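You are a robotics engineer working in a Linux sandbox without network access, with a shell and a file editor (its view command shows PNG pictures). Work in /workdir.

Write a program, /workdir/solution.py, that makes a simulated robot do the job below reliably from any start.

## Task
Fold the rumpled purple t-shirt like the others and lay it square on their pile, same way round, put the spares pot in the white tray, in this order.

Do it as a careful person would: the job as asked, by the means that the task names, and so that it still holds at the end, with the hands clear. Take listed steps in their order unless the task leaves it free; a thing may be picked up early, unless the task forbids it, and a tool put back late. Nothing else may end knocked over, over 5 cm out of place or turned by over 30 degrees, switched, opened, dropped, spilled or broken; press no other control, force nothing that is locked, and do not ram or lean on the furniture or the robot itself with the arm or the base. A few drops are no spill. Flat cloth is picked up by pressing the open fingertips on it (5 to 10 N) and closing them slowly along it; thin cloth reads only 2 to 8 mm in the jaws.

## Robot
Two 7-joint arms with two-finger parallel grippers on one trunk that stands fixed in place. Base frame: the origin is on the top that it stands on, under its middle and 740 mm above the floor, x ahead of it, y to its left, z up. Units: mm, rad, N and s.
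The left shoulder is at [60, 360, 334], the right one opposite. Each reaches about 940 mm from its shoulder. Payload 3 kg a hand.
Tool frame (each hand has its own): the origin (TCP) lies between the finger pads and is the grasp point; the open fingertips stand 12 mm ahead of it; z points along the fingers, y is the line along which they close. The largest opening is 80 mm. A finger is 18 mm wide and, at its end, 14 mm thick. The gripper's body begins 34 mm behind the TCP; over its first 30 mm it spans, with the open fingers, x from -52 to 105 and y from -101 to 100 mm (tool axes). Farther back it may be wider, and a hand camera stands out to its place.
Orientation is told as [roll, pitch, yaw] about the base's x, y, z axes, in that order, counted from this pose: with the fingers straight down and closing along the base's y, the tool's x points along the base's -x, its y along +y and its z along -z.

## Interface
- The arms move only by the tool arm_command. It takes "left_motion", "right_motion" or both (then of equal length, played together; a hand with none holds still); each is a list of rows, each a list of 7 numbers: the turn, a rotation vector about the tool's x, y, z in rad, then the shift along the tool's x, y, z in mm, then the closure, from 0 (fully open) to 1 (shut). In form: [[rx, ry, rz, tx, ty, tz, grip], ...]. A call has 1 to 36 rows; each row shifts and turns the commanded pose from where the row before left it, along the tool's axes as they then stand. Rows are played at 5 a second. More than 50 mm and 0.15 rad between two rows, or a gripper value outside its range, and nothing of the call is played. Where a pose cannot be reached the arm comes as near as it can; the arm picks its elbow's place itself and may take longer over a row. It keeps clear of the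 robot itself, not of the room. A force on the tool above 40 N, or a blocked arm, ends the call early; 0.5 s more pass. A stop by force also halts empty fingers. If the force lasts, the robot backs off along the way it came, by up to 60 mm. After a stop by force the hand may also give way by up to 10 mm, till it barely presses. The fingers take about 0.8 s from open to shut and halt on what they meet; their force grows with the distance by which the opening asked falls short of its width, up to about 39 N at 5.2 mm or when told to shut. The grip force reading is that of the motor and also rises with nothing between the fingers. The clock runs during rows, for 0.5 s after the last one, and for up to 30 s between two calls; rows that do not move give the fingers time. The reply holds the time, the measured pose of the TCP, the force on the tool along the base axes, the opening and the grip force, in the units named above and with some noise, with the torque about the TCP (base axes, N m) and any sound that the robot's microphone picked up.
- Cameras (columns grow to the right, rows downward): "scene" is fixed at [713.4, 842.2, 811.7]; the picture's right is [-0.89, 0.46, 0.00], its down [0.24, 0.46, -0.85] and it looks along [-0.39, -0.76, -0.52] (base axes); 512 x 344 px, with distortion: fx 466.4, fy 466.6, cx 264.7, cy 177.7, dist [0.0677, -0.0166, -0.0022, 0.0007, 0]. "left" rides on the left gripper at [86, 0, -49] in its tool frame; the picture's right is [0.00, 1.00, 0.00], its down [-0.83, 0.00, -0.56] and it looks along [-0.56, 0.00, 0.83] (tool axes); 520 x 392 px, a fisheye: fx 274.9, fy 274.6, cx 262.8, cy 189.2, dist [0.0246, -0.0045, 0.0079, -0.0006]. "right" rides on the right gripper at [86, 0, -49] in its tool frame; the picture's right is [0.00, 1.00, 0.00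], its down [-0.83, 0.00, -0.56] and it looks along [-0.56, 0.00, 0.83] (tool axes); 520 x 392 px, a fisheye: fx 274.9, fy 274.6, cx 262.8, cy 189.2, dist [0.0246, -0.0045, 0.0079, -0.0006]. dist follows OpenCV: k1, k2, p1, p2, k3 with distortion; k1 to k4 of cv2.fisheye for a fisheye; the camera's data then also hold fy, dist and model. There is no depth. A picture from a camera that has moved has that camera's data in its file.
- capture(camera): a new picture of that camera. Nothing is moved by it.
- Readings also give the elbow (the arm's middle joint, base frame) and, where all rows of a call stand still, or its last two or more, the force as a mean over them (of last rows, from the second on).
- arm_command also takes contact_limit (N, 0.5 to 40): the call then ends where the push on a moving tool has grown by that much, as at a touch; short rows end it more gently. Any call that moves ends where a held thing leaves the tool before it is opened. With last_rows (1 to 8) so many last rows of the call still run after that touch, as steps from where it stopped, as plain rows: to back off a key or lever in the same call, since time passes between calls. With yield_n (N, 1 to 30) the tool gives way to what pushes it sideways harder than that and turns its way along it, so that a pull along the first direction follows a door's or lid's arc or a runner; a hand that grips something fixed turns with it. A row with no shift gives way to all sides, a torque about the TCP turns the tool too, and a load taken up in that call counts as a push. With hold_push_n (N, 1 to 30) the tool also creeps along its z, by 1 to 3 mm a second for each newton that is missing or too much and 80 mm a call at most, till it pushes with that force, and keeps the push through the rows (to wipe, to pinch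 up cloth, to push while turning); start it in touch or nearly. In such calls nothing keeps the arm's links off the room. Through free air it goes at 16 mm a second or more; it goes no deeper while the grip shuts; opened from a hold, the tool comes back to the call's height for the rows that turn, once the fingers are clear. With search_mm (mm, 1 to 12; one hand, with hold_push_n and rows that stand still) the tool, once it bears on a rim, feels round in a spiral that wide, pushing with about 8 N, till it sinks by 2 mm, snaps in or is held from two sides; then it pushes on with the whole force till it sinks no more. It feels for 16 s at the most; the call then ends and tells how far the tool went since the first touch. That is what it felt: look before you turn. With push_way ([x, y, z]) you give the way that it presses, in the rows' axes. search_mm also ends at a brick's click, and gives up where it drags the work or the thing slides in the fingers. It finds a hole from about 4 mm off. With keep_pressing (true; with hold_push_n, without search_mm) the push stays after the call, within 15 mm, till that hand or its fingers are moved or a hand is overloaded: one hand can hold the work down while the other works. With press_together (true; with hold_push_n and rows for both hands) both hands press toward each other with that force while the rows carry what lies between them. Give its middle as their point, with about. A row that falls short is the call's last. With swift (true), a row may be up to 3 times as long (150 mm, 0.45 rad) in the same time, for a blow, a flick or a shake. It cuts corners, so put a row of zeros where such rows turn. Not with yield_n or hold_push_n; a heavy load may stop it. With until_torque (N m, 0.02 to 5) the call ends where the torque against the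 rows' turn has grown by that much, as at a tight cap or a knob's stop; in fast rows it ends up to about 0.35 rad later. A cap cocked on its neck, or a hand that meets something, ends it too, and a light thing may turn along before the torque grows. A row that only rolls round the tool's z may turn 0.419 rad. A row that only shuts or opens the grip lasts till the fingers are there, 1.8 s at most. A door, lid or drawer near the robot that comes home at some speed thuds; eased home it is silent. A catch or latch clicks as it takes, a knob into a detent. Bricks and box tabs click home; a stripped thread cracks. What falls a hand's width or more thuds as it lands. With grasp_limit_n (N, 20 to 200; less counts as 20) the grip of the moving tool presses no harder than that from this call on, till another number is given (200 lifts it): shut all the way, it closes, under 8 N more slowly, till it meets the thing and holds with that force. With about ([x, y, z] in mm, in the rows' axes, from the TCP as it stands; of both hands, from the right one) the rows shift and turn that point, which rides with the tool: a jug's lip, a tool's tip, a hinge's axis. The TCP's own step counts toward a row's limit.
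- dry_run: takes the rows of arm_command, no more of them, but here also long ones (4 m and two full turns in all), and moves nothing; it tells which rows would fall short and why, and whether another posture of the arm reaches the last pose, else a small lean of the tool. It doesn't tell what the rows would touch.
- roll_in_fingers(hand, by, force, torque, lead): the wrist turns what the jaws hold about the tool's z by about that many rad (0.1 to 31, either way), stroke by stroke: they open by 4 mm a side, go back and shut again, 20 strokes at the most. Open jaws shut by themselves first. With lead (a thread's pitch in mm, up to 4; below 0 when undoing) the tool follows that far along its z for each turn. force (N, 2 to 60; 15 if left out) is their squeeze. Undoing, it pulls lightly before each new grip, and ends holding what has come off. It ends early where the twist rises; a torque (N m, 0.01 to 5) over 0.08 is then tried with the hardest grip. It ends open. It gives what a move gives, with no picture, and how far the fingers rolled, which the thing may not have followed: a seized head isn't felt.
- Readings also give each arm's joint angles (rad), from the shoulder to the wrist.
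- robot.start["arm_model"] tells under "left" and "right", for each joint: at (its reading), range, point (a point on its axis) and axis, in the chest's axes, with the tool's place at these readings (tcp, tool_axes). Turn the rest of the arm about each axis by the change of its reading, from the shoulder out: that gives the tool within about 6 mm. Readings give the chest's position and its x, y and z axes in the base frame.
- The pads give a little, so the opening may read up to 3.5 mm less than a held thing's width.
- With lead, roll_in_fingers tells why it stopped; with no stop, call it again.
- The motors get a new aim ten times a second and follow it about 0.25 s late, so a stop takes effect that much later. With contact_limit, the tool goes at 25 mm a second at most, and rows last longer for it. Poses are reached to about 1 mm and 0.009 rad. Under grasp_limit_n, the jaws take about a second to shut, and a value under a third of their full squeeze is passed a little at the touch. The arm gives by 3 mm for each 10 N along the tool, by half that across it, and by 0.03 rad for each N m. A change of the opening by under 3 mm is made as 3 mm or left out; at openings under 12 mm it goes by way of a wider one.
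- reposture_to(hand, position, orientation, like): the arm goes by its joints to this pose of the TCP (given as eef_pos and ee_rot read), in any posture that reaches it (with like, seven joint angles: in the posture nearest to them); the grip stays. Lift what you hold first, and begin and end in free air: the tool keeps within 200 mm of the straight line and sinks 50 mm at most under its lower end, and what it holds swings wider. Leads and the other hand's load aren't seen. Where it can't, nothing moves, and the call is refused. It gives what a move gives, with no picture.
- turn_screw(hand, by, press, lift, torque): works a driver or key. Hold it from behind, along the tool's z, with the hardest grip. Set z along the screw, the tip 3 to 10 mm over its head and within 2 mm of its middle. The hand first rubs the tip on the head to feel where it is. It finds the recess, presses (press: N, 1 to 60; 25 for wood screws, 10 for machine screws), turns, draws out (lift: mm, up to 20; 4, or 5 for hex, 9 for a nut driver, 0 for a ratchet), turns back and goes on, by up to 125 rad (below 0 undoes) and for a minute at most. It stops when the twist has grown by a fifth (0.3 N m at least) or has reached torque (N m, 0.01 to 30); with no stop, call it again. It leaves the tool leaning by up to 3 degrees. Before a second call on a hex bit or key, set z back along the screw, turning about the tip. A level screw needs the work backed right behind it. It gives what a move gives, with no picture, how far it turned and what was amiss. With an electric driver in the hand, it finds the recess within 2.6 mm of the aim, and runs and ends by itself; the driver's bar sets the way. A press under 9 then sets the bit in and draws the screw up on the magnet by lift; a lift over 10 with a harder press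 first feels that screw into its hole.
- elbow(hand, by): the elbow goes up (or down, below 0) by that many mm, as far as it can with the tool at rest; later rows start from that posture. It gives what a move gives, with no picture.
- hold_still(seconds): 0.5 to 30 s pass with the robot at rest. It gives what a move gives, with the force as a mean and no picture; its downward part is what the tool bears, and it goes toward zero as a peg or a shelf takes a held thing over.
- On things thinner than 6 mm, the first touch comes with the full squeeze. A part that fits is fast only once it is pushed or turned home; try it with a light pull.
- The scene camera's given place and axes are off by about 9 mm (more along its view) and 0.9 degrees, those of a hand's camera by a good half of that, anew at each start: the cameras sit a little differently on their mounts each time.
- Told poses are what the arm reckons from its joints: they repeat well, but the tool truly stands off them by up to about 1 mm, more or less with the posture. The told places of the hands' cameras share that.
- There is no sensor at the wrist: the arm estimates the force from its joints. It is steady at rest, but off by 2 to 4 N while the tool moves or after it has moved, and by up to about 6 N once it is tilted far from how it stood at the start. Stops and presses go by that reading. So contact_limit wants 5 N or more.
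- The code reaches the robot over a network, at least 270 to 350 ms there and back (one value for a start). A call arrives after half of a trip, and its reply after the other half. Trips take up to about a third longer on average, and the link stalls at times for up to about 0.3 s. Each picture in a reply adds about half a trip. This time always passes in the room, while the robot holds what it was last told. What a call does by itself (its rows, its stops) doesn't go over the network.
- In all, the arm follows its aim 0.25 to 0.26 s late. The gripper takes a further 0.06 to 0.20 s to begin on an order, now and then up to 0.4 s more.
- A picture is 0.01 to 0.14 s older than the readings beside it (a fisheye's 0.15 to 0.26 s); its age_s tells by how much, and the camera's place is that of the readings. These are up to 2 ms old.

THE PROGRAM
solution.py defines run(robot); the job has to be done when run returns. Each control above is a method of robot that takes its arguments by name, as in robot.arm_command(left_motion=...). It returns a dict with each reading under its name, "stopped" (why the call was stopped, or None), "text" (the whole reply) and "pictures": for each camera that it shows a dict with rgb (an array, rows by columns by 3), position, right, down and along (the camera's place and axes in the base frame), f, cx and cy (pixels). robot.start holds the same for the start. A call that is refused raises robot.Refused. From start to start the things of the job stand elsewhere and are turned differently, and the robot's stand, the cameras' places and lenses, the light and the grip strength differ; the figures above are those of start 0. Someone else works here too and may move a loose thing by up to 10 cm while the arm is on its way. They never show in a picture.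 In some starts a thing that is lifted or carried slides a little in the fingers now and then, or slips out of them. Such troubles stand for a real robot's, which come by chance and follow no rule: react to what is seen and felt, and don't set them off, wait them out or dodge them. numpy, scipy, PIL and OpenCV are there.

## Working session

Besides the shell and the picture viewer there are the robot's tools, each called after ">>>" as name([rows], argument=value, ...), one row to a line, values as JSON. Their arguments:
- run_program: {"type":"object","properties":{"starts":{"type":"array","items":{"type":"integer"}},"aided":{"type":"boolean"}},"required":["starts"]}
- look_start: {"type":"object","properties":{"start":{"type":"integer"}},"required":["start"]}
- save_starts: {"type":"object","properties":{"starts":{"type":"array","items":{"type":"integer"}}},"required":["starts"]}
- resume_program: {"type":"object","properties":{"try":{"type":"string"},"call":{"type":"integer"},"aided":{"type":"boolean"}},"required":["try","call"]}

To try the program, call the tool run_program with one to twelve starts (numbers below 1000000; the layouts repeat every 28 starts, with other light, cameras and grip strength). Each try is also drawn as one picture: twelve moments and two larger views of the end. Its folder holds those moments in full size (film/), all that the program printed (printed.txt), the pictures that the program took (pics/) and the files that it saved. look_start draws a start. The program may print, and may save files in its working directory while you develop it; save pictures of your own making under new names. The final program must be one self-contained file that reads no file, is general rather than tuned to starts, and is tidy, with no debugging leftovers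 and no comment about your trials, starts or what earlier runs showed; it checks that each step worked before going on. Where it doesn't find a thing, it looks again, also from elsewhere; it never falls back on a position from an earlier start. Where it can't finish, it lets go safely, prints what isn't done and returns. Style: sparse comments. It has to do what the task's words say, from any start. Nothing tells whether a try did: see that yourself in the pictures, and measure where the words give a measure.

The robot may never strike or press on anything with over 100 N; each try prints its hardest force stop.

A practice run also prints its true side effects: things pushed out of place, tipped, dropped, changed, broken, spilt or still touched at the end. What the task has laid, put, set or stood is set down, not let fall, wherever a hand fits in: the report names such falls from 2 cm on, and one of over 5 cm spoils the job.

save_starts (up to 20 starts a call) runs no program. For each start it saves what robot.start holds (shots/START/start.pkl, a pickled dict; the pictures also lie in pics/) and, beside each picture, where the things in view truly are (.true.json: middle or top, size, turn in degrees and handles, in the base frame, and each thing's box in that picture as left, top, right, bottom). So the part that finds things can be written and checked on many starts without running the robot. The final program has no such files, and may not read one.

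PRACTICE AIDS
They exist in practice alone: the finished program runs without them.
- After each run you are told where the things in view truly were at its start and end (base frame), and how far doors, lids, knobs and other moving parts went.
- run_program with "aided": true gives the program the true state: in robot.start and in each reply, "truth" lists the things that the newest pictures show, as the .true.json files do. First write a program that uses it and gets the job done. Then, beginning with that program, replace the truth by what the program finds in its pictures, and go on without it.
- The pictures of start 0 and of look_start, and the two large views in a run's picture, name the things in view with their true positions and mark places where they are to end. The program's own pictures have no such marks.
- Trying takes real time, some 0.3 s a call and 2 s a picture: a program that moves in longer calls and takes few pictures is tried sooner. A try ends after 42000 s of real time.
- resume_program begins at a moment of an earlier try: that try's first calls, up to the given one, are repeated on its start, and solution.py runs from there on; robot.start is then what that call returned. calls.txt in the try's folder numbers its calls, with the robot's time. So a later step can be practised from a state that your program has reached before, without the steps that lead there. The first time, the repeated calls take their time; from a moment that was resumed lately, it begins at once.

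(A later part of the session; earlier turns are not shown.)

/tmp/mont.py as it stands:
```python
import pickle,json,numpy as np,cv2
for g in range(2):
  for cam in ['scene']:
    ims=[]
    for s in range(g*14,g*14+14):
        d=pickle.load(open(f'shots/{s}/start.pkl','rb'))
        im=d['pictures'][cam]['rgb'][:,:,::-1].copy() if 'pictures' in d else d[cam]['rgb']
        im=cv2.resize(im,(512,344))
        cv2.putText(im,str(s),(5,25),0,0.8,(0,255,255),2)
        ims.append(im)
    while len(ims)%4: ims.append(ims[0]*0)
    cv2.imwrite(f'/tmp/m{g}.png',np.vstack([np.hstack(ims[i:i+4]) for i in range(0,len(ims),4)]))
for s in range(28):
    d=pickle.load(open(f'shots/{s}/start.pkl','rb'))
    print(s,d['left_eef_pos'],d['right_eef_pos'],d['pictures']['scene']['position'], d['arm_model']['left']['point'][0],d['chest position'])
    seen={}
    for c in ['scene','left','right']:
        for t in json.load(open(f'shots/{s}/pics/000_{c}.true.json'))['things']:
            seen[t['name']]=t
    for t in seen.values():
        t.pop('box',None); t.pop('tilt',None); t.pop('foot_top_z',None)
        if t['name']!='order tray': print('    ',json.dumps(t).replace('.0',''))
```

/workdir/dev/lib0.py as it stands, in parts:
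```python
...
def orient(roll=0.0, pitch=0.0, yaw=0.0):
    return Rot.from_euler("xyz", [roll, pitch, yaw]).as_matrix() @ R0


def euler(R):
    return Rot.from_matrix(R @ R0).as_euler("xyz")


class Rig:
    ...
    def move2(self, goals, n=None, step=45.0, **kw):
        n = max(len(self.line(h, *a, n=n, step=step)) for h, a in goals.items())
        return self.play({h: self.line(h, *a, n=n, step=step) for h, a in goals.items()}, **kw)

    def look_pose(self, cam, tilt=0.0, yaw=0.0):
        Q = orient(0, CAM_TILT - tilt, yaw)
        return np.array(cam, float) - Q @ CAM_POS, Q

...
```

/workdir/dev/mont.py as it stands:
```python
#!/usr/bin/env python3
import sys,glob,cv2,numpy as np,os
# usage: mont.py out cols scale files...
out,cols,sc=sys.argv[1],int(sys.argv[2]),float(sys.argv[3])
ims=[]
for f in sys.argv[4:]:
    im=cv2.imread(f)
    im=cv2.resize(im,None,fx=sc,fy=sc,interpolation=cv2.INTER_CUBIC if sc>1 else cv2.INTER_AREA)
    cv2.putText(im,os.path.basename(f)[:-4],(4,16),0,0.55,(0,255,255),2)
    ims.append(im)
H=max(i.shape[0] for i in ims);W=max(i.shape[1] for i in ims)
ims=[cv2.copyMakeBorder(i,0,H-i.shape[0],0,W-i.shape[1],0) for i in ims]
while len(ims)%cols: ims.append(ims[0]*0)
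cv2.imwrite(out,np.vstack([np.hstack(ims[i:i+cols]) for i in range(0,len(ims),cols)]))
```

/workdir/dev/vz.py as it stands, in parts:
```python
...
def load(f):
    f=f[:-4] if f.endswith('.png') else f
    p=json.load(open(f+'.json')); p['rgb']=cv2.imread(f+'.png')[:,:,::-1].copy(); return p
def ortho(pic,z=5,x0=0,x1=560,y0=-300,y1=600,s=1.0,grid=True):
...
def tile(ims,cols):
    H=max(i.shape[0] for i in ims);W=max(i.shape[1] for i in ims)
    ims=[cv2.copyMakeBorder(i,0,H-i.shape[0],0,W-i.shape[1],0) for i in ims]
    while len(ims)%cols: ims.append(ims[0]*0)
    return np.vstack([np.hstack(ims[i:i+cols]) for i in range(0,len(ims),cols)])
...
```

>>> run_program(starts=[0], aided=true)

```text
start 0: the program ran to its end; ended at 33 s after 16 calls; force stops 0; side effects: order tee is still touched; picture: runs/005_start0/film.png
truly, at the start (base frame, mm): purple t-shirt middle [244.0, 104.0, 22.0], its own corners (two of the hem, then the upper outer ends) [[299.0, 110.0, 3.0], [238.0, 100.0, 2.0], [232.0, 173.0, 1.0], [248.0, -19.0, 2.0]], the middle of its top edge [189.0, 86.0, 2.0], 22% lying open; spares pot middle [40.0, -150.0, 17.0], turned 95.0 degrees; order tray top [315.0, -341.0, 4.0], turned -136.0 degrees; white tray middle [315.0, -341.0, 11.0], turned -136.0 degrees
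truly, at the end (base frame, mm): purple t-shirt middle [302.0, 30.0, 372.0], its own corners (two of the hem, then the upper outer ends) [[288.0, 38.0, 298.0], [336.0, 4.0, 146.0], [258.0, 45.0, 183.0], [302.0, -2.0, 637.0]], the middle of its top edge [271.0, -48.0, 413.0], 14% lying open; spares pot middle [40.0, -150.0, 17.0], turned 95.0 degrees; order tray top [315.0, -341.0, 4.0], turned -136.0 degrees; folded purple t-shirt middle [275.0, 485.0, 31.0], turned 91.0 degrees; folded purple t-shirt middle [265.0, 481.0, 10.0], turned 89.0 degrees
0.2, 399.4] | left_ee_rot: [0.0, -0.002, 0.0] | left_force: [1.2, -0.3, -1.1] | left_torque: [-0.08, 0.28, 0.05] | left_width: 80.0 | left_finger_force: 0.1 | left_joint angles: [0.271, -0.194, -0.29, 2.103, -0.058, 1.223, 0.005] | left_elbow: [82.0, 378.0, 659.
  capture right real=3.7
      {'name': 'purple t-shirt', 'centre': [304.0, 29.0, 372.0], 'corners': [[350.0, -62.0, 224.0], [351.0, 131.0, 235.0], [250.0, 107.0, 204.0], [275.0, -65.0, 362.0]], 'top_z': 655.0, 'own_corners': [[289.0, 36.0, 298.0], [336.0, 2.0, 146.0], [259.0, 43.0, 182.0], [302.0, -2.0, 637.0]], 'lies_open': 0.14, 'neck': [273.0, -48.0, 413.0]}
      {'name': 'spares pot', 'centre': [40.0, -150.0, 17.0], 'size': [37.0, 37.0, 33.0], 'yaw': 95.0, 'tilt': 0, 'foot_top_z': [0.0, 33.0]}
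      {'name': 'order tray', 'top': [315.0, -341.0, 4.0], 'size': [124.0, 94.0], 'yaw': -136.0}
  capture scene real=4.2
      {'name': 'purple t-shirt', 'centre': [301.0, 33.0, 372.0], 'corners': [[339.0, -56.0, 222.0], [351.0, 136.0, 236.0], [249.0, 117.0, 206.0], [267.0, -59.0, 360.0]], 'top_z': 655.0, 'own_corners': [[287.0, 42.0, 298.0], [336.0, 8.0, 145.0], [258.0, 52.0, 183.0], [302.0, -2.0, 637.0]], 'lies_open': 0.14, 'neck': [267.0, -44.0, 412.0]}
      {'name': 'spares pot', 'centre': [40.0, -150.0, 17.0], 'size': [37.0, 37.0, 33.0], 'yaw': 95.0, 'tilt': 0, 'foot_top_z': [0.0, 33.0]}
      {'name': 'order tray', 'top': [315.0, -341.0, 4.0], 'size': [124.0, 94.0], 'yaw': -136.0}
  left n=16 t=32.7 real=32.0 pos=[480.8, 330.1, 329.6] rot=[0.009, -0.897, -1.908] F=[0.0, 3.9, -4.1] w=80.0 off=0.9 stop=None
  capture left real=2.8
      {'name': 'purple t-shirt', 'centre': [302.0, 30.0, 372.0], 'corners': [[346.0, -60.0, 223.0], [348.0, 133.0, 235.0], [246.0, 110.0, 205.0], [272.0, -64.0, 361.0]], 'top_z': 655.0, 'own_corners': [[288.0, 37.0, 298.0], [336.0, 4.0, 146.0], [257.0, 45.0, 183.0], [302.0, -2.0, 637.0]], 'lies_open': 0.14, 'neck': [271.0, -48.0, 413.0]}
      {'name': 'spares pot', 'centre': [40.0, -150.0, 17.0], 'size': [37.0, 37.0, 33.0], 'yaw': 95.0, 'tilt': 0, 'foot_top_z': [0.0, 33.0]}
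      {'name': 'order tray', 'top': [315.0, -341.0, 4.0], 'size': [124.0, 94.0], 'yaw': -136.0}
      {'name': 'folded purple t-shirt', 'centre': [275.0, 485.0, 31.0], 'size': [189.0, 229.0, 21.0], 'yaw': 91.0, 'tilt': 0, 'foot_top_z': [21.0, 42.0]}
      {'name': 'folded purple t-shirt', 'centre': [265.0, 481.0, 10.0], 'size': [189.0, 229.0, 21.0], 'yaw': 89.0, 'tilt': 0, 'foot_top_z': [-2.0, 22.0]}
```

```bash
cd /workdir/runs/005_start0; cut -c1-200 printed.txt | grep -v "{'name'" | head -70; ../../dev/mont.py /tmp/a.png 3 1.2 pics/0[01][1-9]*.png pics/010*png
```

```text
  left n=9 t=2.6 real=1.6 pos=[560.4, 381.0, 399.3] rot=[-0.002, 0.0, 0.0] F=[0.1, 0.3, 0.0] w=80.0 off=1.3 stop=None
  right n=13 t=6.6 real=2.3 pos=[257.9, -11.2, 149.5] rot=[-0.004, 0.003, 1.573] F=[0.2, -1.4, 0.5] w=47.0 off=0.9 stop=None
  right n=3 t=8.0 real=2.4 pos=[258.0, -11.9, 29.4] rot=[-0.004, 0.005, 1.571] F=[-0.4, -1.3, -0.1] w=47.0 off=0.6 stop=None
  capture right real=1.7
  right n=1 t=10.3 real=9.5 pos=[258.4, -11.2, 14.4] rot=[-0.006, 0.002, 1.573] F=[0.6, -1.1, 2.6] w=47.0 off=9.4 stop=stopped in row 1 (right hand): the force on the tool changed by as much as was as
   TEXT clock: 10.3 | left_eef_pos: [559.9, 380.3, 399.4] | left_ee_rot: [0.0, -0.002, 0.0] | left_force: [1.2, -0.2, -0.9] | left_torque: [-0.05, 0.21, 0.05] | left_width: 80.0 | left_finger_force: 0
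  capture right real=2.4
  right n=8 t=20.4 real=87.5 pos=[258.7, -11.2, 14.1] rot=[-0.007, -0.007, 1.572] F=[0.0, -1.9, 8.0] w=4.4 off=0.4 stop=None
  capture right real=3.3
  right n=6 t=22.9 real=20.3 pos=[257.9, -0.0, 147.0] rot=[-0.004, -0.002, 1.572] F=[-0.6, -0.3, -1.3] w=4.4 off=3.0 stop=None
  capture right real=4.5
  capture scene real=4.5
  right n=15 t=27.7 real=39.0 pos=[303.4, 2.5, 646.8] rot=[-0.002, 0.0, 1.571] F=[0.1, -1.7, -1.0] w=4.4 off=5.3 stop=None
   TEXT clock: 27.7 | left_eef_pos: [559.9, 380.2, 399.4] | left_ee_rot: [0.0, -0.002, 0.0] | left_force: [1.2, -0.3, -1.1] | left_torque: [-0.08, 0.28, 0.05] | left_width: 80.0 | left_finger_force: 0
  capture right real=3.7
  capture scene real=4.2
  left n=16 t=32.7 real=32.0 pos=[480.8, 330.1, 329.6] rot=[0.009, -0.897, -1.908] F=[0.0, 3.9, -4.1] w=80.0 off=0.9 stop=None
  capture left real=2.8
```

View /tmp/a.png

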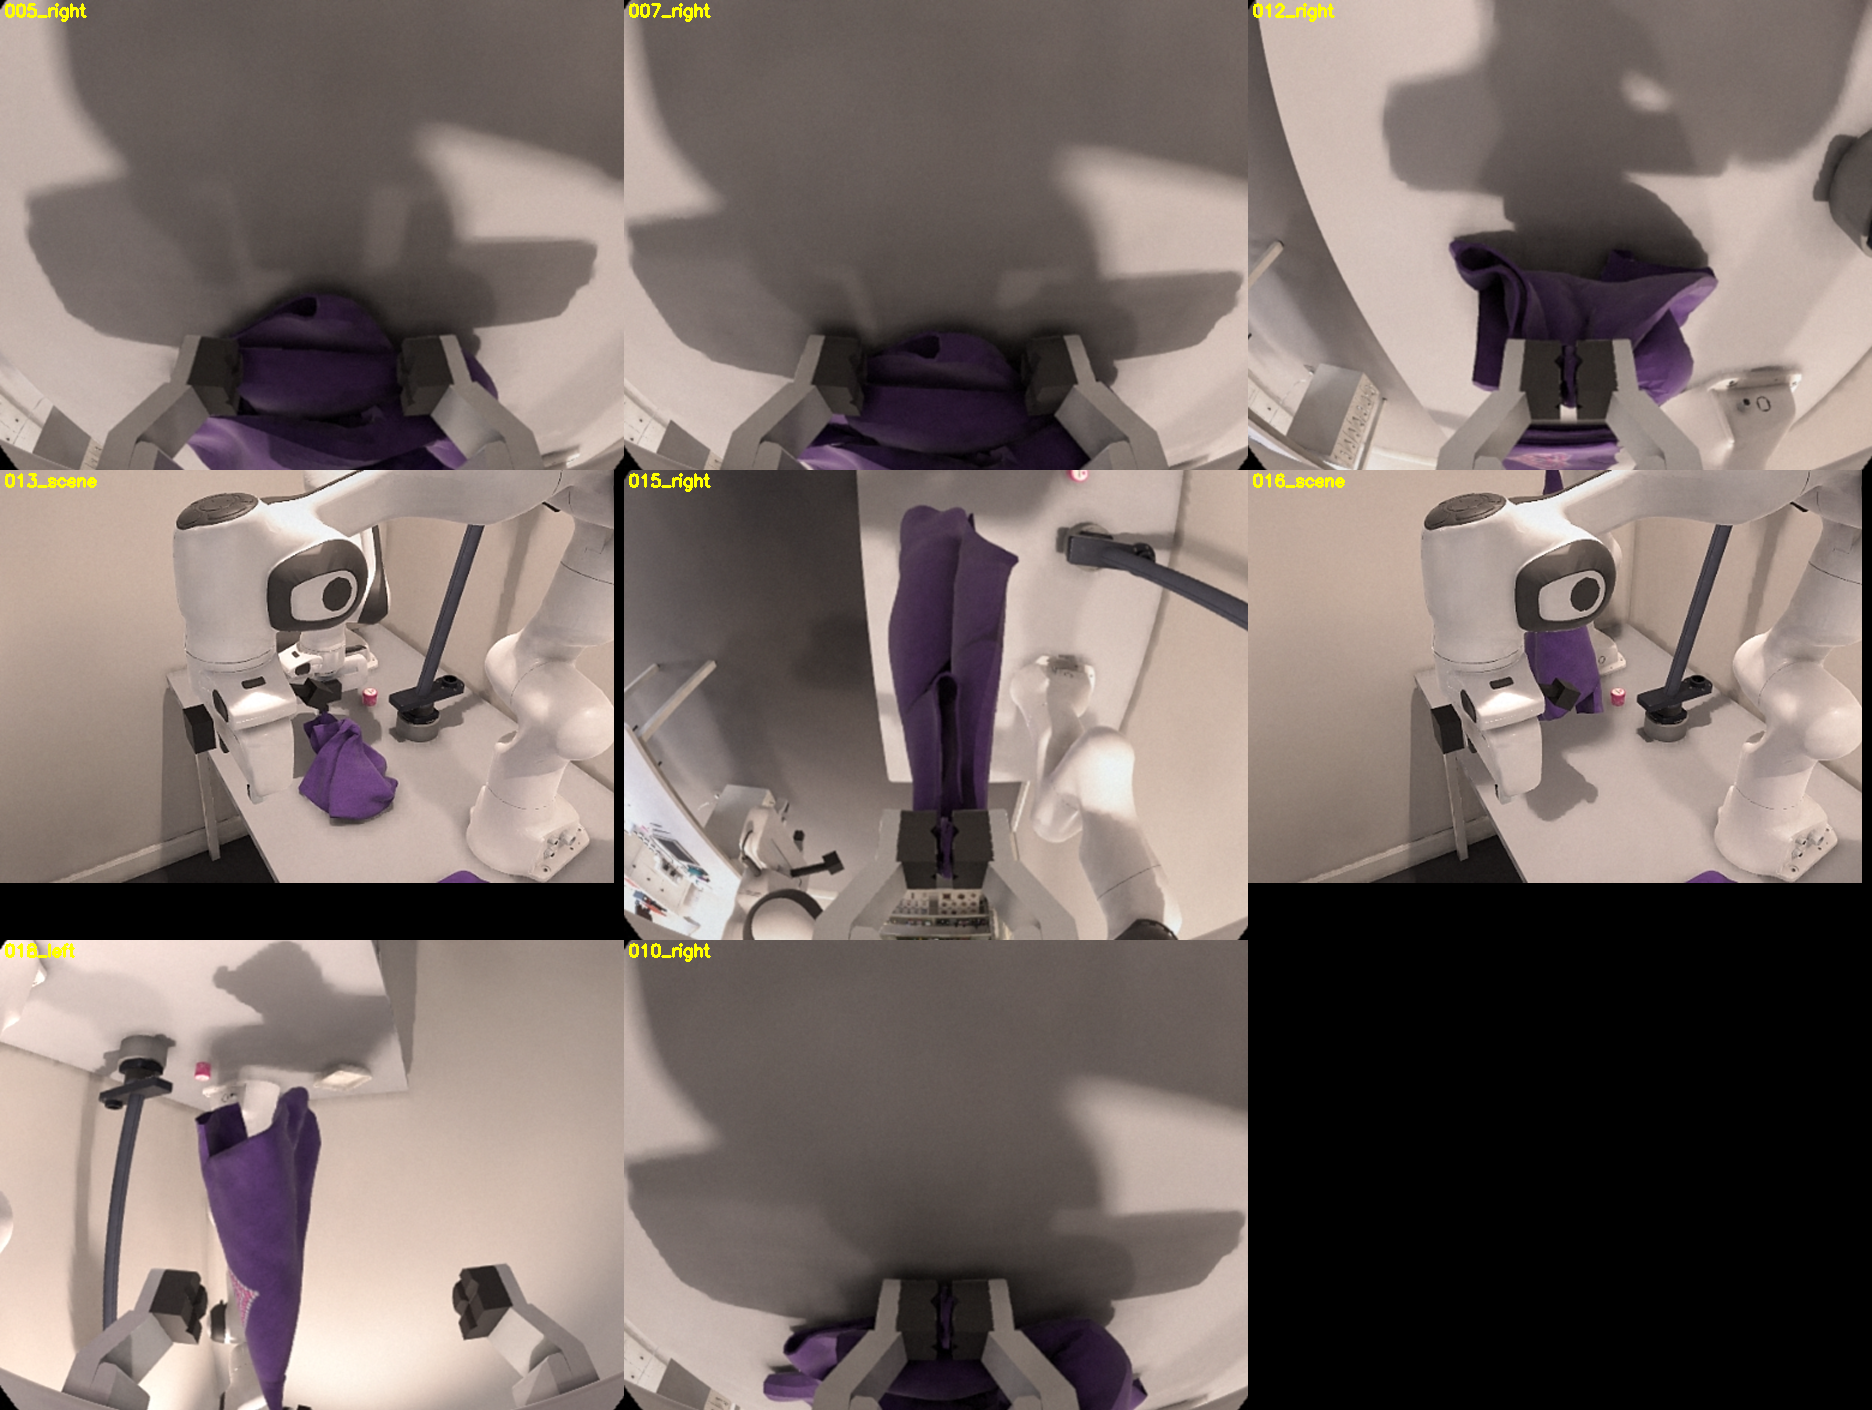

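```bash
cd /workdir/dev; which gcc cc g++ clang tcc; python3 -c "import numba" ; cat > e3.py <<'E'

def run(robot):
    import json, io, contextlib
    g = Rig(robot)
    out = []
    with contextlib.redirect_stdout(io.StringIO()) as f:
        g.move2({"left": g.look_pose([320, 250, 520]), "right": g.look_pose([320, -330, 520])})
        for c in ("left", "right"):
            r = robot.capture(camera=c)
            out += r["truth"]
    open("log.txt", "w").write(f.getvalue())
    json.dump(out, open("truth.json", "w"))
E
cat lib0.py cam.py e3.py > ../solution.py
```

```text
which: no gcc in (/usr/local/sbin:/usr/local/bin:/usr/sbin:/usr/bin:/sbin:/bin)
which: no cc in (/usr/local/sbin:/usr/local/bin:/usr/sbin:/usr/bin:/sbin:/bin)
which: no g++ in (/usr/local/sbin:/usr/local/bin:/usr/sbin:/usr/bin:/sbin:/bin)
which: no clang in (/usr/local/sbin:/usr/local/bin:/usr/sbin:/usr/bin:/sbin:/bin)
which: no tcc in (/usr/local/sbin:/usr/local/bin:/usr/sbin:/usr/bin:/sbin:/bin)
Traceback (most recent call last):
  File "<string>", line 1, in <module>
    import numba
ModuleNotFoundError: No module named 'numba'
```

>>> run_program(starts=[2,4,10,14,21,23,24,27], aided=true)

```text
start 2: the program ran to its end; ended at 3 s after 3 calls; force stops 0; side effects: none; picture: runs/006_start2/film.png
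truly, at the start (base frame, mm): purple t-shirt middle [313.0, 123.0, 22.0], its own corners (two of the hem, then the upper outer ends) [[358.0, 156.0, 3.0], [310.0, 116.0, 2.0], [268.0, 176.0, 1.0], [380.0, 19.0, 1.0]], the middle of its top edge [276.0, 79.0, 2.0], 22% lying open; spares pot middle [52.0, -177.0, 17.0], turned -151.0 degrees; order tray top [277.0, -146.0, 4.0], turned -162.0 degrees; white tray middle [277.0, -146.0, 11.0], turned -162.0 degrees
truly, at the end (base frame, mm): purple t-shirt middle [313.0, 123.0, 22.0], its own corners (two of the hem, then the upper outer ends) [[358.0, 156.0, 3.0], [310.0, 116.0, 2.0], [268.0, 176.0, 1.0], [380.0, 19.0, 1.0]], the middle of its top edge [276.0, 79.0, 2.0], 22% lying open; spares pot middle [52.0, -177.0, 17.0], turned -151.0 degrees; order tray top [277.0, -146.0, 4.0], turned -162.0 degrees

start 4: the program ran to its end; ended at 4 s after 3 calls; force stops 0; side effects: none; picture: runs/006_start4/film.png
truly, at the start (base frame, mm): purple t-shirt middle [252.0, -136.0, 22.0], its own corners (two of the hem, then the upper outer ends) [[303.0, -112.0, 3.0], [248.0, -142.0, 2.0], [219.0, -74.0, 1.0], [297.0, -250.0, 2.0]], the middle of its top edge [207.0, -171.0, 2.0], 22% lying open; spares pot middle [251.0, -412.0, 17.0], turned -67.0 degrees; order tray top [132.0, -645.0, 4.0], turned 135.0 degrees; white tray middle [132.0, -645.0, 11.0], turned 135.0 degrees
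truly, at the end (base frame, mm): purple t-shirt middle [252.0, -136.0, 22.0], its own corners (two of the hem, then the upper outer ends) [[303.0, -112.0, 3.0], [248.0, -142.0, 2.0], [219.0, -74.0, 1.0], [297.0, -250.0, 2.0]], the middle of its top edge [207.0, -171.0, 2.0], 22% lying open; spares pot middle [251.0, -412.0, 17.0], turned -67.0 degrees; order tray top [132.0, -645.0, 4.0], turned 135.0 degrees; folded purple t-shirt middle [275.0, 185.0, 31.0], turned 91.0 degrees; folded purple t-shirt middle [265.0, 181.0, 10.0], turned 89.0 degrees

start 10: the program ran to its end; ended at 3 s after 3 calls; force stops 0; side effects: none; picture: runs/006_start10/film.png
truly, at the start (base frame, mm): purple t-shirt middle [302.0, 28.0, 22.0], its own corners (two of the hem, then the upper outer ends) [[357.0, 41.0, 3.0], [297.0, 23.0, 2.0], [283.0, 96.0, 1.0], [322.0, -93.0, 2.0]], the middle of its top edge [250.0, 3.0, 2.0], 22% lying open; spares pot middle [104.0, -170.0, 17.0], turned -29.0 degrees; order tray top [342.0, -178.0, 4.0], turned 96.0 degrees; white tray middle [342.0, -178.0, 11.0], turned 96.0 degrees
truly, at the end (base frame, mm): purple t-shirt middle [302.0, 28.0, 22.0], its own corners (two of the hem, then the upper outer ends) [[357.0, 41.0, 3.0], [297.0, 23.0, 2.0], [283.0, 96.0, 1.0], [322.0, -93.0, 2.0]], the middle of its top edge [250.0, 3.0, 2.0], 22% lying open; spares pot middle [104.0, -170.0, 17.0], turned -29.0 degrees; order tray top [342.0, -178.0, 4.0], turned 96.0 degrees

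start 14: the program ran to its end; ended at 4 s after 3 calls; force stops 0; side effects: none; picture: runs/006_start14/film.png
truly, at the start (base frame, mm): purple t-shirt middle [300.0, -230.0, 22.0], its own corners (two of the hem, then the upper outer ends) [[355.0, -222.0, 3.0], [295.0, -234.0, 2.0], [286.0, -161.0, 1.0], [310.0, -352.0, 2.0]], the middle of its top edge [246.0, -251.0, 2.0], 22% lying open; spares pot middle [153.0, -620.0, 17.0], turned 41.0 degrees; order tray top [336.0, -552.0, 4.0], turned 117.0 degrees; white tray middle [336.0, -552.0, 11.0], turned 117.0 degrees
truly, at the end (base frame, mm): purple t-shirt middle [300.0, -230.0, 22.0], its own corners (two of the hem, then the upper outer ends) [[355.0, -222.0, 3.0], [295.0, -234.0, 2.0], [286.0, -161.0, 1.0], [310.0, -352.0, 2.0]], the middle of its top edge [246.0, -251.0, 2.0], 22% lying open; spares pot middle [153.0, -620.0, 17.0], turned 41.0 degrees; order tray top [336.0, -552.0, 4.0], turned 117.0 degrees; folded purple t-shirt middle [275.0, 185.0, 31.0], turned 91.0 degrees; folded purple t-shirt middle [265.0, 181.0, 10.0], turned 89.0 degrees

start 21: the program ran to its end; ended at 3 s after 3 calls; force stops 0; side effects: none; picture: runs/006_start21/film.png
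truly, at the start (base frame, mm): purple t-shirt middle [277.0, 157.0, 22.0], its own corners (two of the hem, then the upper outer ends) [[322.0, 189.0, 3.0], [274.0, 150.0, 2.0], [233.0, 211.0, 1.0], [343.0, 53.0, 2.0]], the middle of its top edge [239.0, 113.0, 2.0], 22% lying open; spares pot middle [104.0, -213.0, 17.0], turned 63.0 degrees; order tray top [321.0, -135.0, 4.0], turned 125.0 degrees; white tray middle [321.0, -135.0, 11.0], turned 125.0 degrees
truly, at the end (base frame, mm): purple t-shirt middle [277.0, 157.0, 22.0], its own corners (two of the hem, then the upper outer ends) [[322.0, 189.0, 3.0], [274.0, 150.0, 2.0], [233.0, 211.0, 1.0], [343.0, 53.0, 2.0]], the middle of its top edge [239.0, 113.0, 2.0], 22% lying open; spares pot middle [104.0, -213.0, 17.0], turned 63.0 degrees; order tray top [321.0, -135.0, 4.0], turned 125.0 degrees

start 23: the program ran to its end; ended at 3 s after 3 calls; force stops 0; side effects: none; picture: runs/006_start23/film.png
truly, at the start (base frame, mm): purple t-shirt middle [216.0, 87.0, 22.0], its own corners (two of the hem, then the upper outer ends) [[269.0, 103.0, 3.0], [211.0, 82.0, 2.0], [192.0, 153.0, 1.0], [244.0, -33.0, 2.0]], the middle of its top edge [165.0, 59.0, 2.0], 22% lying open; spares pot middle [146.0, -230.0, 17.0], turned 54.0 degrees; order tray top [189.0, -124.0, 4.0], turned 172.0 degrees; white tray middle [189.0, -124.0, 11.0], turned 172.0 degrees
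truly, at the end (base frame, mm): purple t-shirt middle [216.0, 87.0, 22.0], its own corners (two of the hem, then the upper outer ends) [[269.0, 103.0, 3.0], [211.0, 82.0, 2.0], [192.0, 153.0, 1.0], [244.0, -33.0, 2.0]], the middle of its top edge [165.0, 59.0, 2.0], 22% lying open; spares pot middle [146.0, -230.0, 17.0], turned 54.0 degrees; order tray top [189.0, -124.0, 4.0], turned 172.0 degrees

start 24: the program ran to its end; ended at 4 s after 3 calls; force stops 0; side effects: none; picture: runs/006_start24/film.png
truly, at the start (base frame, mm): purple t-shirt middle [278.0, -185.0, 22.0], its own corners (two of the hem, then the upper outer ends) [[334.0, -183.0, 3.0], [272.0, -189.0, 2.0], [272.0, -115.0, 1.0], [274.0, -308.0, 2.0]], the middle of its top edge [222.0, -199.0, 2.0], 22% lying open; spares pot middle [211.0, -659.0, 17.0], turned 98.0 degrees; order tray top [289.0, -513.0, 4.0], turned 70.0 degrees; white tray middle [289.0, -513.0, 11.0], turned 70.0 degrees
truly, at the end (base frame, mm): purple t-shirt middle [278.0, -185.0, 22.0], its own corners (two of the hem, then the upper outer ends) [[334.0, -183.0, 3.0], [272.0, -189.0, 2.0], [272.0, -115.0, 1.0], [274.0, -308.0, 2.0]], the middle of its top edge [222.0, -199.0, 2.0], 22% lying open; spares pot middle [211.0, -659.0, 17.0], turned 98.0 degrees; order tray top [289.0, -513.0, 4.0], turned 70.0 degrees; folded purple t-shirt middle [275.0, 185.0, 31.0], turned 91.0 degrees; folded purple t-shirt middle [265.0, 181.0, 10.0], turned 89.0 degrees

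start 27: the program ran to its end; ended at 4 s after 3 calls; force stops 0; side effects: none; picture: runs/006_start27/film.png
truly, at the start (base frame, mm): purple t-shirt middle [306.0, 72.0, 22.0], its own corners (two of the hem, then the upper outer ends) [[361.0, 72.0, 3.0], [300.0, 68.0, 2.0], [302.0, 142.0, 1.0], [297.0, -51.0, 2.0]], the middle of its top edge [249.0, 59.0, 2.0], 22% lying open; spares pot middle [245.0, -368.0, 17.0], turned -82.0 degrees; order tray top [205.0, -147.0, 4.0], turned 155.0 degrees; white tray middle [205.0, -147.0, 11.0], turned 155.0 degrees
truly, at the end (base frame, mm): purple t-shirt middle [306.0, 72.0, 22.0], its own corners (two of the hem, then the upper outer ends) [[361.0, 72.0, 3.0], [300.0, 68.0, 2.0], [302.0, 142.0, 1.0], [297.0, -51.0, 2.0]], the middle of its top edge [249.0, 59.0, 2.0], 22% lying open; spares pot middle [245.0, -368.0, 17.0], turned -82.0 degrees; order tray top [205.0, -147.0, 4.0], turned 155.0 degrees
```

```bash
cd /workdir/runs; ls; ls -l --time-style=full-iso */calls.txt; ls 0*start27 0*start27/*
```

```text
002_start1
004_start0
005_start0
006_start10
006_start14
006_start2
006_start21
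006_start23
006_start24
006_start27
006_start4
-rw-r--r-- 1 agent agent 201 1970-01-01 00:00:00.000000000 +0000 004_start0/calls.txt
-rw-r--r-- 1 agent agent 307 1970-01-01 00:00:00.000000000 +0000 005_start0/calls.txt
-rw-r--r-- 1 agent agent  52 1970-01-01 00:00:00.000000000 +0000 006_start10/calls.txt
-rw-r--r-- 1 agent agent  52 1970-01-01 00:00:00.000000000 +0000 006_start14/calls.txt
-rw-r--r-- 1 agent agent  52 1970-01-01 00:00:00.000000000 +0000 006_start2/calls.txt
-rw-r--r-- 1 agent agent  52 1970-01-01 00:00:00.000000000 +0000 006_start21/calls.txt
-rw-r--r-- 1 agent agent  52 1970-01-01 00:00:00.000000000 +0000 006_start23/calls.txt
-rw-r--r-- 1 agent agent  52 1970-01-01 00:00:00.000000000 +0000 006_start24/calls.txt
-rw-r--r-- 1 agent agent  52 1970-01-01 00:00:00.000000000 +0000 006_start27/calls.txt
-rw-r--r-- 1 agent agent  52 1970-01-01 00:00:00.000000000 +0000 006_start4/calls.txt
006_start27/calls.txt
006_start27/film.png
006_start27/log.txt
006_start27/printed.txt
006_start27/solution.py
006_start27/truth.json

006_start27:
calls.txt
film
film.png
log.txt
pics
printed.txt
solution.py
truth.json

006_start27/film:
00_0s.png
01_0s.png
02_0s.png
03_0s.png
04_0s.png
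05_0s.png
06_4s.png
07_4s.png
08_4s.png
09_4s.png
10_4s.png
11_4s.png

006_start27/pics:
000_left.json
000_left.png
000_right.json
000_right.png
000_scene.json
000_scene.png
002_left.json
002_left.png
003_right.json
003_right.png
```

```bash
cd /workdir/dev; grep -h "real=" ../runs/006_start2/log.txt | cut -c1-100; python3 - <<'E'
from vz import *
ims=[]
for s in [2,4,10,14,21,23,24,27]:
    a=ortho(load(f'../runs/006_start{s}/pics/002_left.png'),0,-100,600,0,800,0.6)
    b=ortho(load(f'../runs/006_start{s}/pics/003_right.png'),0,-100,600,-900,0,0.6)
    im=np.hstack([b,a]); cv2.putText(im,str(s),(40,25),0,0.8,(0,255,255),2); ims.append(im)
cv2.imwrite('/tmp/a.png',tile(ims,2))
E
```

```text
  left n=8 t=2.3 real=1.5 pos=[364.0, 249.8, 431.3] rot=[0.002, 0.585, 0.006] F=[-1.3, -0.5, -0.2] w
  right n=8 t=2.3 real=1.5 pos=[363.8, -330.0, 431.4] rot=[-0.003, 0.59, -0.005] F=[-0.1, 1.1, 1.3] 
```

View /tmp/a.png

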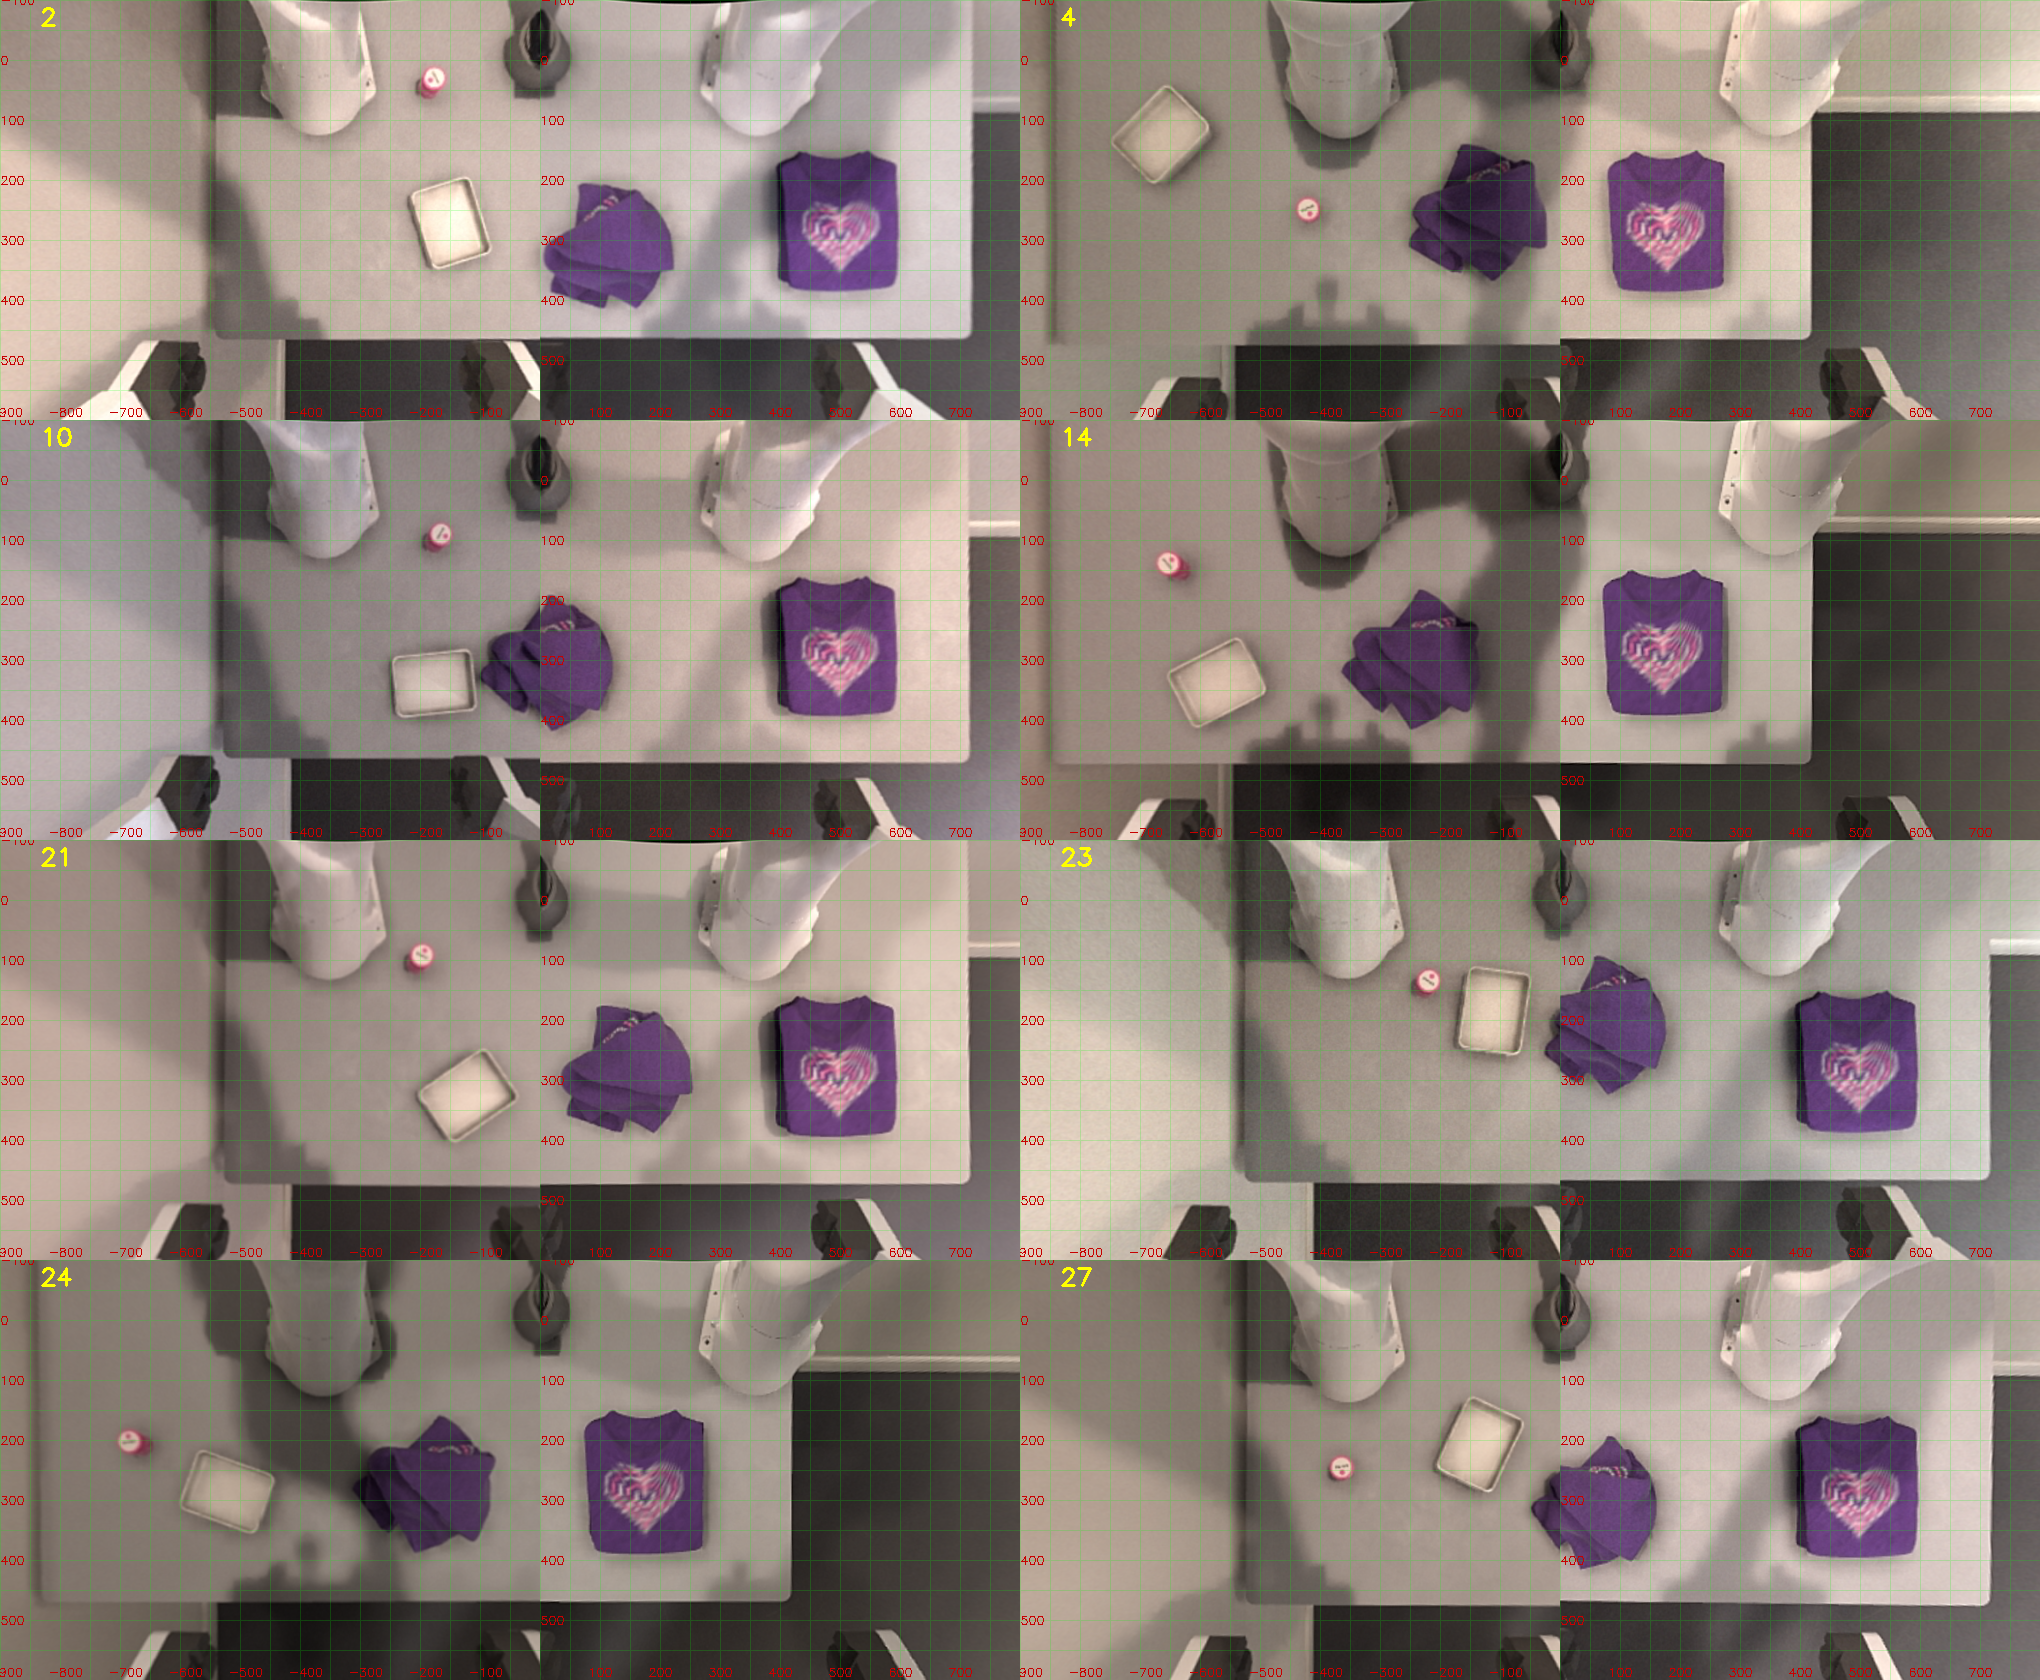

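```bash
cd /workdir/dev; cat > kin.py <<'E'
import pickle,numpy as np
from scipy.spatial.transform import Rotation as Rot
from scipy.optimize import least_squares
exec(open('/workdir/dev/lib0.py').read())
S=pickle.load(open('/workdir/shots/0/start.pkl','rb'))
M=S['arm_model']; CH=np.array(S['chest position'])
def rot(a,t):
    K=np.array([[0,-a[2],a[1]],[a[2],0,-a[0]],[-a[1],a[0],0]]); return np.eye(3)+np.sin(t)*K+(1-np.cos(t))*K@K
def fk(h,q):
    m=M[h]; R=np.eye(3); t=CH.copy(); pts=[];ax=[]
    for i in range(7):
        a=np.array(m['axis'][i]);a=a/np.linalg.norm(a);p=np.array(m['point'][i])
        pts.append(R@p+t);ax.append(R@a)
        Ri=rot(a,q[i]-m['at'][i]); t=t+R@(p-Ri@p); R=R@Ri
    return R@np.array(m['tcp'])+t, R@np.array(m['tool_axes']).T, np.array(pts),np.array(ax)
def ik(h,p,Q,q0=None,it=80):
    q=np.array(M[h]['at'] if q0 is None else q0,float); rg=np.array(M[h]['range'])
    for _ in range(it):
        a,R,pts,ax=fk(h,q)
        e=np.r_[(p-a)/300,Rot.from_matrix(Q@R.T).as_rotvec()]
        if np.abs(e).max()<1e-3: break
        J=np.vstack([np.cross(ax,a-pts).T/300,ax.T])
        w=np.ones(7)
        for k in range(3):
            Jw=J*w; dq=w*(Jw.T@np.linalg.solve(Jw@Jw.T+1e-3*np.eye(6),e))
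            dq*=min(1,0.2/np.abs(dq).max())
            bad=((q+dq<rg[:,0]+.02)|(q+dq>rg[:,1]-.02))&(w>0)
            if not bad.any(): break
            w[bad]=0
        q=np.clip(q+dq,rg[:,0]+.02,rg[:,1]-.02)
    a,R,pts,ax=fk(h,q)
    return q,np.linalg.norm(a-p),np.linalg.norm(Rot.from_matrix(Q@R.T).as_rotvec())
def walk(h,poses,q=None,verbose=True):
    q=np.array(M[h]['at']) if q is None else q
    for p,Q in poses:
        a,R,_,_=fk(h,q); w=Rot.from_matrix(R.T@Q).as_rotvec(); p=np.array(p,float); worst=0
        for s in np.linspace(0,1,16)[1:]:
            q,e,er=ik(h,a+(p-a)*s,R@Rot.from_rotvec(w*s).as_matrix(),q,20); worst=max(worst,e,er*100)
        pts=fk(h,q)[2]
        if verbose: print(h,p.round(),np.degrees(euler(Q)).round(),'err %.0f worst %.0f'%(e,worst),q.round(2),'elbow',pts[3].round(),'wrist',pts[5].round())
    return q
if __name__=='__main__':
    d=np.radians
    print(fk('left',[0.559, -0.208, 0.012, 2.208, 0.312, 1.653, 0.515])[0])
    for t in (0,20,35,50):
        for x in (280,240,200,170): walk('left',[([350,350,100],orient(0,d(t),0)),([x,350,14],orient(0,d(t),0))][1:])
    walk('left',[([560,200,200],orient(0,d(45),0)),([450,170,10],orient(0,d(50),d(0))@rot([0,0,1],d(90))),([370,485,55],orient(0,d(50),d(0))@rot([0,0,1],d(90)))])
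    walk('left',[([560,200,200],orient(0,d(45),0)),([450,170,10],orient(0,d(50),d(0))@rot([0,0,1],d(-90))),([370,485,55],orient(0,d(50),d(0))@rot([0,0,1],d(-90)))])
    walk('left',[([500,400,300],orient(0,d(-55),d(-90))),([500,100,300],orient(0,d(-90),d(-90))),([500,100,100],orient(0,d(-90),d(-90))),([500,200,400],orient(0,0,d(-90)))])
    walk('right',[([500,-20,620],orient(0,0,d(y))) for y in (0,90,150,0,-90,-150)])
E
python3 kin.py
```

```text
[343.29944536 100.33034156 361.26654317]
left [280. 350.  14.] [0. 0. 0.] err 0 worst 0 [ 1.76 -0.51 -2.26  2.94 -1.91  0.41  1.36] elbow [160. 545. 584.] wrist [262. 436. 221.]
left [240. 350.  14.] [0. 0. 0.] err 0 worst 10 [ 2.42 -0.32 -2.8   2.93 -2.28  0.14  1.9 ] elbow [209. 455. 609.] wrist [268. 433. 221.]
left [200. 350.  14.] [0. 0. 0.] err 0 worst 36 [-2.15 -0.32  2.72  3.01  2.46  0.21 -1.88] elbow [183. 235. 610.] wrist [227. 266. 221.]
left [170. 350.  14.] [0. 0. 0.] err 7 worst 56 [-2.31 -0.34  2.84  3.01  2.71  0.2  -2.18] elbow [199. 245. 606.] wrist [226. 274. 215.]
left [280. 350.  14.] [ 0. 20.  0.] err 0 worst 0 [ 0.33  0.22 -0.2   2.98  0.29  0.31 -0.16] elbow [204. 328. 626.] wrist [269. 336. 238.]
left [240. 350.  14.] [ 0. 20.  0.] err 0 worst 0 [-1.76 -0.42  2.24  2.99  1.18  0.53 -0.74] elbow [157. 198. 601.] wrist [250. 291. 231.]
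left [200. 350.  14.] [ 0. 20.  0.] err 11 worst 11 [-1.31 -0.82  2.09  3.02  1.57  0.96 -0.88] elbow [ 62.  91. 519.] wrist [230. 282. 220.]
left [170. 350.  14.] [ 0. 20.  0.] err 29 worst 32 [-2.12 -0.47  2.76  3.02  1.63  0.38 -1.04] elbow [197. 197. 581.] wrist [207. 273. 196.]
left [280. 350.  14.] [ 0. 35.  0.] err 0 worst 0 [ 0.32  0.3  -0.23  2.81  0.18  0.66 -0.1 ] elbow [226. 325. 613.] wrist [327. 341. 234.]
left [240. 350.  14.] [ 0. 35.  0.] err 0 worst 0 [ 0.34  0.26 -0.23  2.93  0.21  0.59 -0.11] elbow [215. 326. 620.] wrist [287. 340. 234.]
left [200. 350.  14.] [ 0. 35.  0.] err 0 worst 0 [ 1.06  0.35 -0.72  3.    0.72  0.63 -0.45] elbow [189. 242. 610.] wrist [254. 312. 229.]
left [170. 350.  14.] [ 0. 35.  0.] err 0 worst 0 [-1.44 -0.74  2.11  3.01  1.28  1.02 -0.77] elbow [ 97. 109. 540.] wrist [237. 289. 220.]
left [280. 350.  14.] [ 0. 50.  0.] err 0 worst 0 [ 0.3   0.43 -0.22  2.63  0.16  0.98 -0.1 ] elbow [262. 318. 587.] wrist [382. 341. 214.]
left [240. 350.  14.] [ 0. 50.  0.] err 0 worst 0 [ 0.32  0.39 -0.23  2.74  0.17  0.9  -0.11] elbow [251. 317. 595.] wrist [342. 341. 214.]
left [200. 350.  14.] [ 0. 50.  0.] err 0 worst 0 [ 0.34  0.36 -0.23  2.86  0.2   0.82 -0.12] elbow [242. 316. 601.] wrist [302. 340. 214.]
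left [170. 350.  14.] [ 0. 50.  0.] err 0 worst 0 [ 0.36  0.35 -0.22  2.94  0.23  0.76 -0.14] elbow [238. 314. 604.] wrist [273. 338. 214.]
left [560. 200. 200.] [ 0. 45.  0.] err 0 worst 0 [ 0.31  0.57 -0.08  1.6   0.2   1.74  0.17] elbow [290. 294. 556.] wrist [645. 215. 408.]
left [450. 170.  10.] [-50.   0. -90.] err 0 worst 0 [ 0.13  0.75  0.22  1.93  0.13  1.3  -1.3 ] elbow [330. 307. 510.] wrist [554. 193. 208.]
left [370. 485.  55.] [-50.   0. -90.] err 0 worst 0 [-0.19  0.45 -0.08  2.32 -0.19  1.23 -1.7 ] elbow [267. 407. 583.] wrist [473. 473. 255.]
left [560. 200. 200.] [ 0. 45.  0.] err 0 worst 0 [ 0.31  0.57 -0.08  1.6   0.2   1.74  0.17] elbow [290. 294. 556.] wrist [645. 215. 408.]
left [450. 170.  10.] [50.  0. 90.] err 0 worst 0 [ 0.6   0.76 -0.27  1.92  0.44  1.38  1.61] elbow [300. 222. 508.] wrist [552. 173. 210.]
left [370. 485.  55.] [50.  0. 90.] err 0 worst 0 [ 0.38  0.55 -0.61  2.32  0.08  1.21  1.21] elbow [285. 321. 568.] wrist [476. 454. 251.]
left [500. 400. 300.] [  0. -55. -90.] err 0 worst 0 [ 1.05 -0.38 -1.4   2.35  0.56  1.24 -2.14] elbow [ 78. 492. 632.] wrist [426. 542. 458.]
left [500. 100. 300.] [-90. -90.   0.] err 0 worst 0 [ 1.86 -0.71 -1.63  2.47  1.31  0.87 -2.5 ] elbow [200. 538. 570.] wrist [447. 307. 371.]
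left [500. 100. 100.] [-90. -90.   0.] err 0 worst 0 [ 2.26 -1.07 -2.17  2.3   1.15  0.81 -2.81] elbow [304. 548. 444.] wrist [472. 307. 183.]
left [500. 200. 400.] [  0.   0. -90.] err 0 worst 0 [ 0.94 -0.33 -0.53  2.2  -0.18  1.24 -1.08] elbow [ 73. 414. 656.] wrist [423. 242. 607.]
right [500. -20. 620.] [0. 0. 0.] err 0 worst 0 [ 0.17  0.16  0.57  1.14 -0.09  1.87  0.71] elbow [ 169. -296.  635.] wrist [433. -78. 827.]
right [500. -20. 620.] [ 0.  0. 90.] err 0 worst 0 [ 0.08  0.17  0.68  1.14 -0.11  1.87 -0.85] elbow [ 172. -298.  635.] wrist [434. -78. 827.]
right [500. -20. 620.] [  0.   0. 150.] err 0 worst 0 [ 0.02  0.18  0.76  1.14 -0.13  1.87 -1.88] elbow [ 174. -301.  634.] wrist [435. -79. 827.]
right [500. -20. 620.] [0. 0. 0.] err 0 worst 0 [ 0.17  0.16  0.57  1.14 -0.09  1.87  0.71] elbow [ 169. -296.  635.] wrist [433. -78. 827.]
right [500. -20. 620.] [  0.   0. -90.] err 0 worst 0 [ 1.61  0.3  -1.24  1.13  0.3   1.9   2.05] elbow [ 134. -239.  628.] wrist [422. -61. 827.]
right [500. -20. 620.] [   0.    0. -150.] err 85 worst 91 [ 1.25  1.44 -2.66  1.37  1.4   2.65  2.06] elbow [192. -83. 447.] wrist [387. -28. 784.]/workdir/dev/kin.py:49: UserWarning: Gimbal lock detected. Setting third angle to zero since it is not possible to uniquely determine all angles.
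  walk('left',[([500,400,300],orient(0,d(-55),d(-90))),([500,100,300],orient(0,d(-90),d(-90))),([500,100,100],orient(0,d(-90),d(-90))),([500,200,400],orient(0,0,d(-90)))])
```

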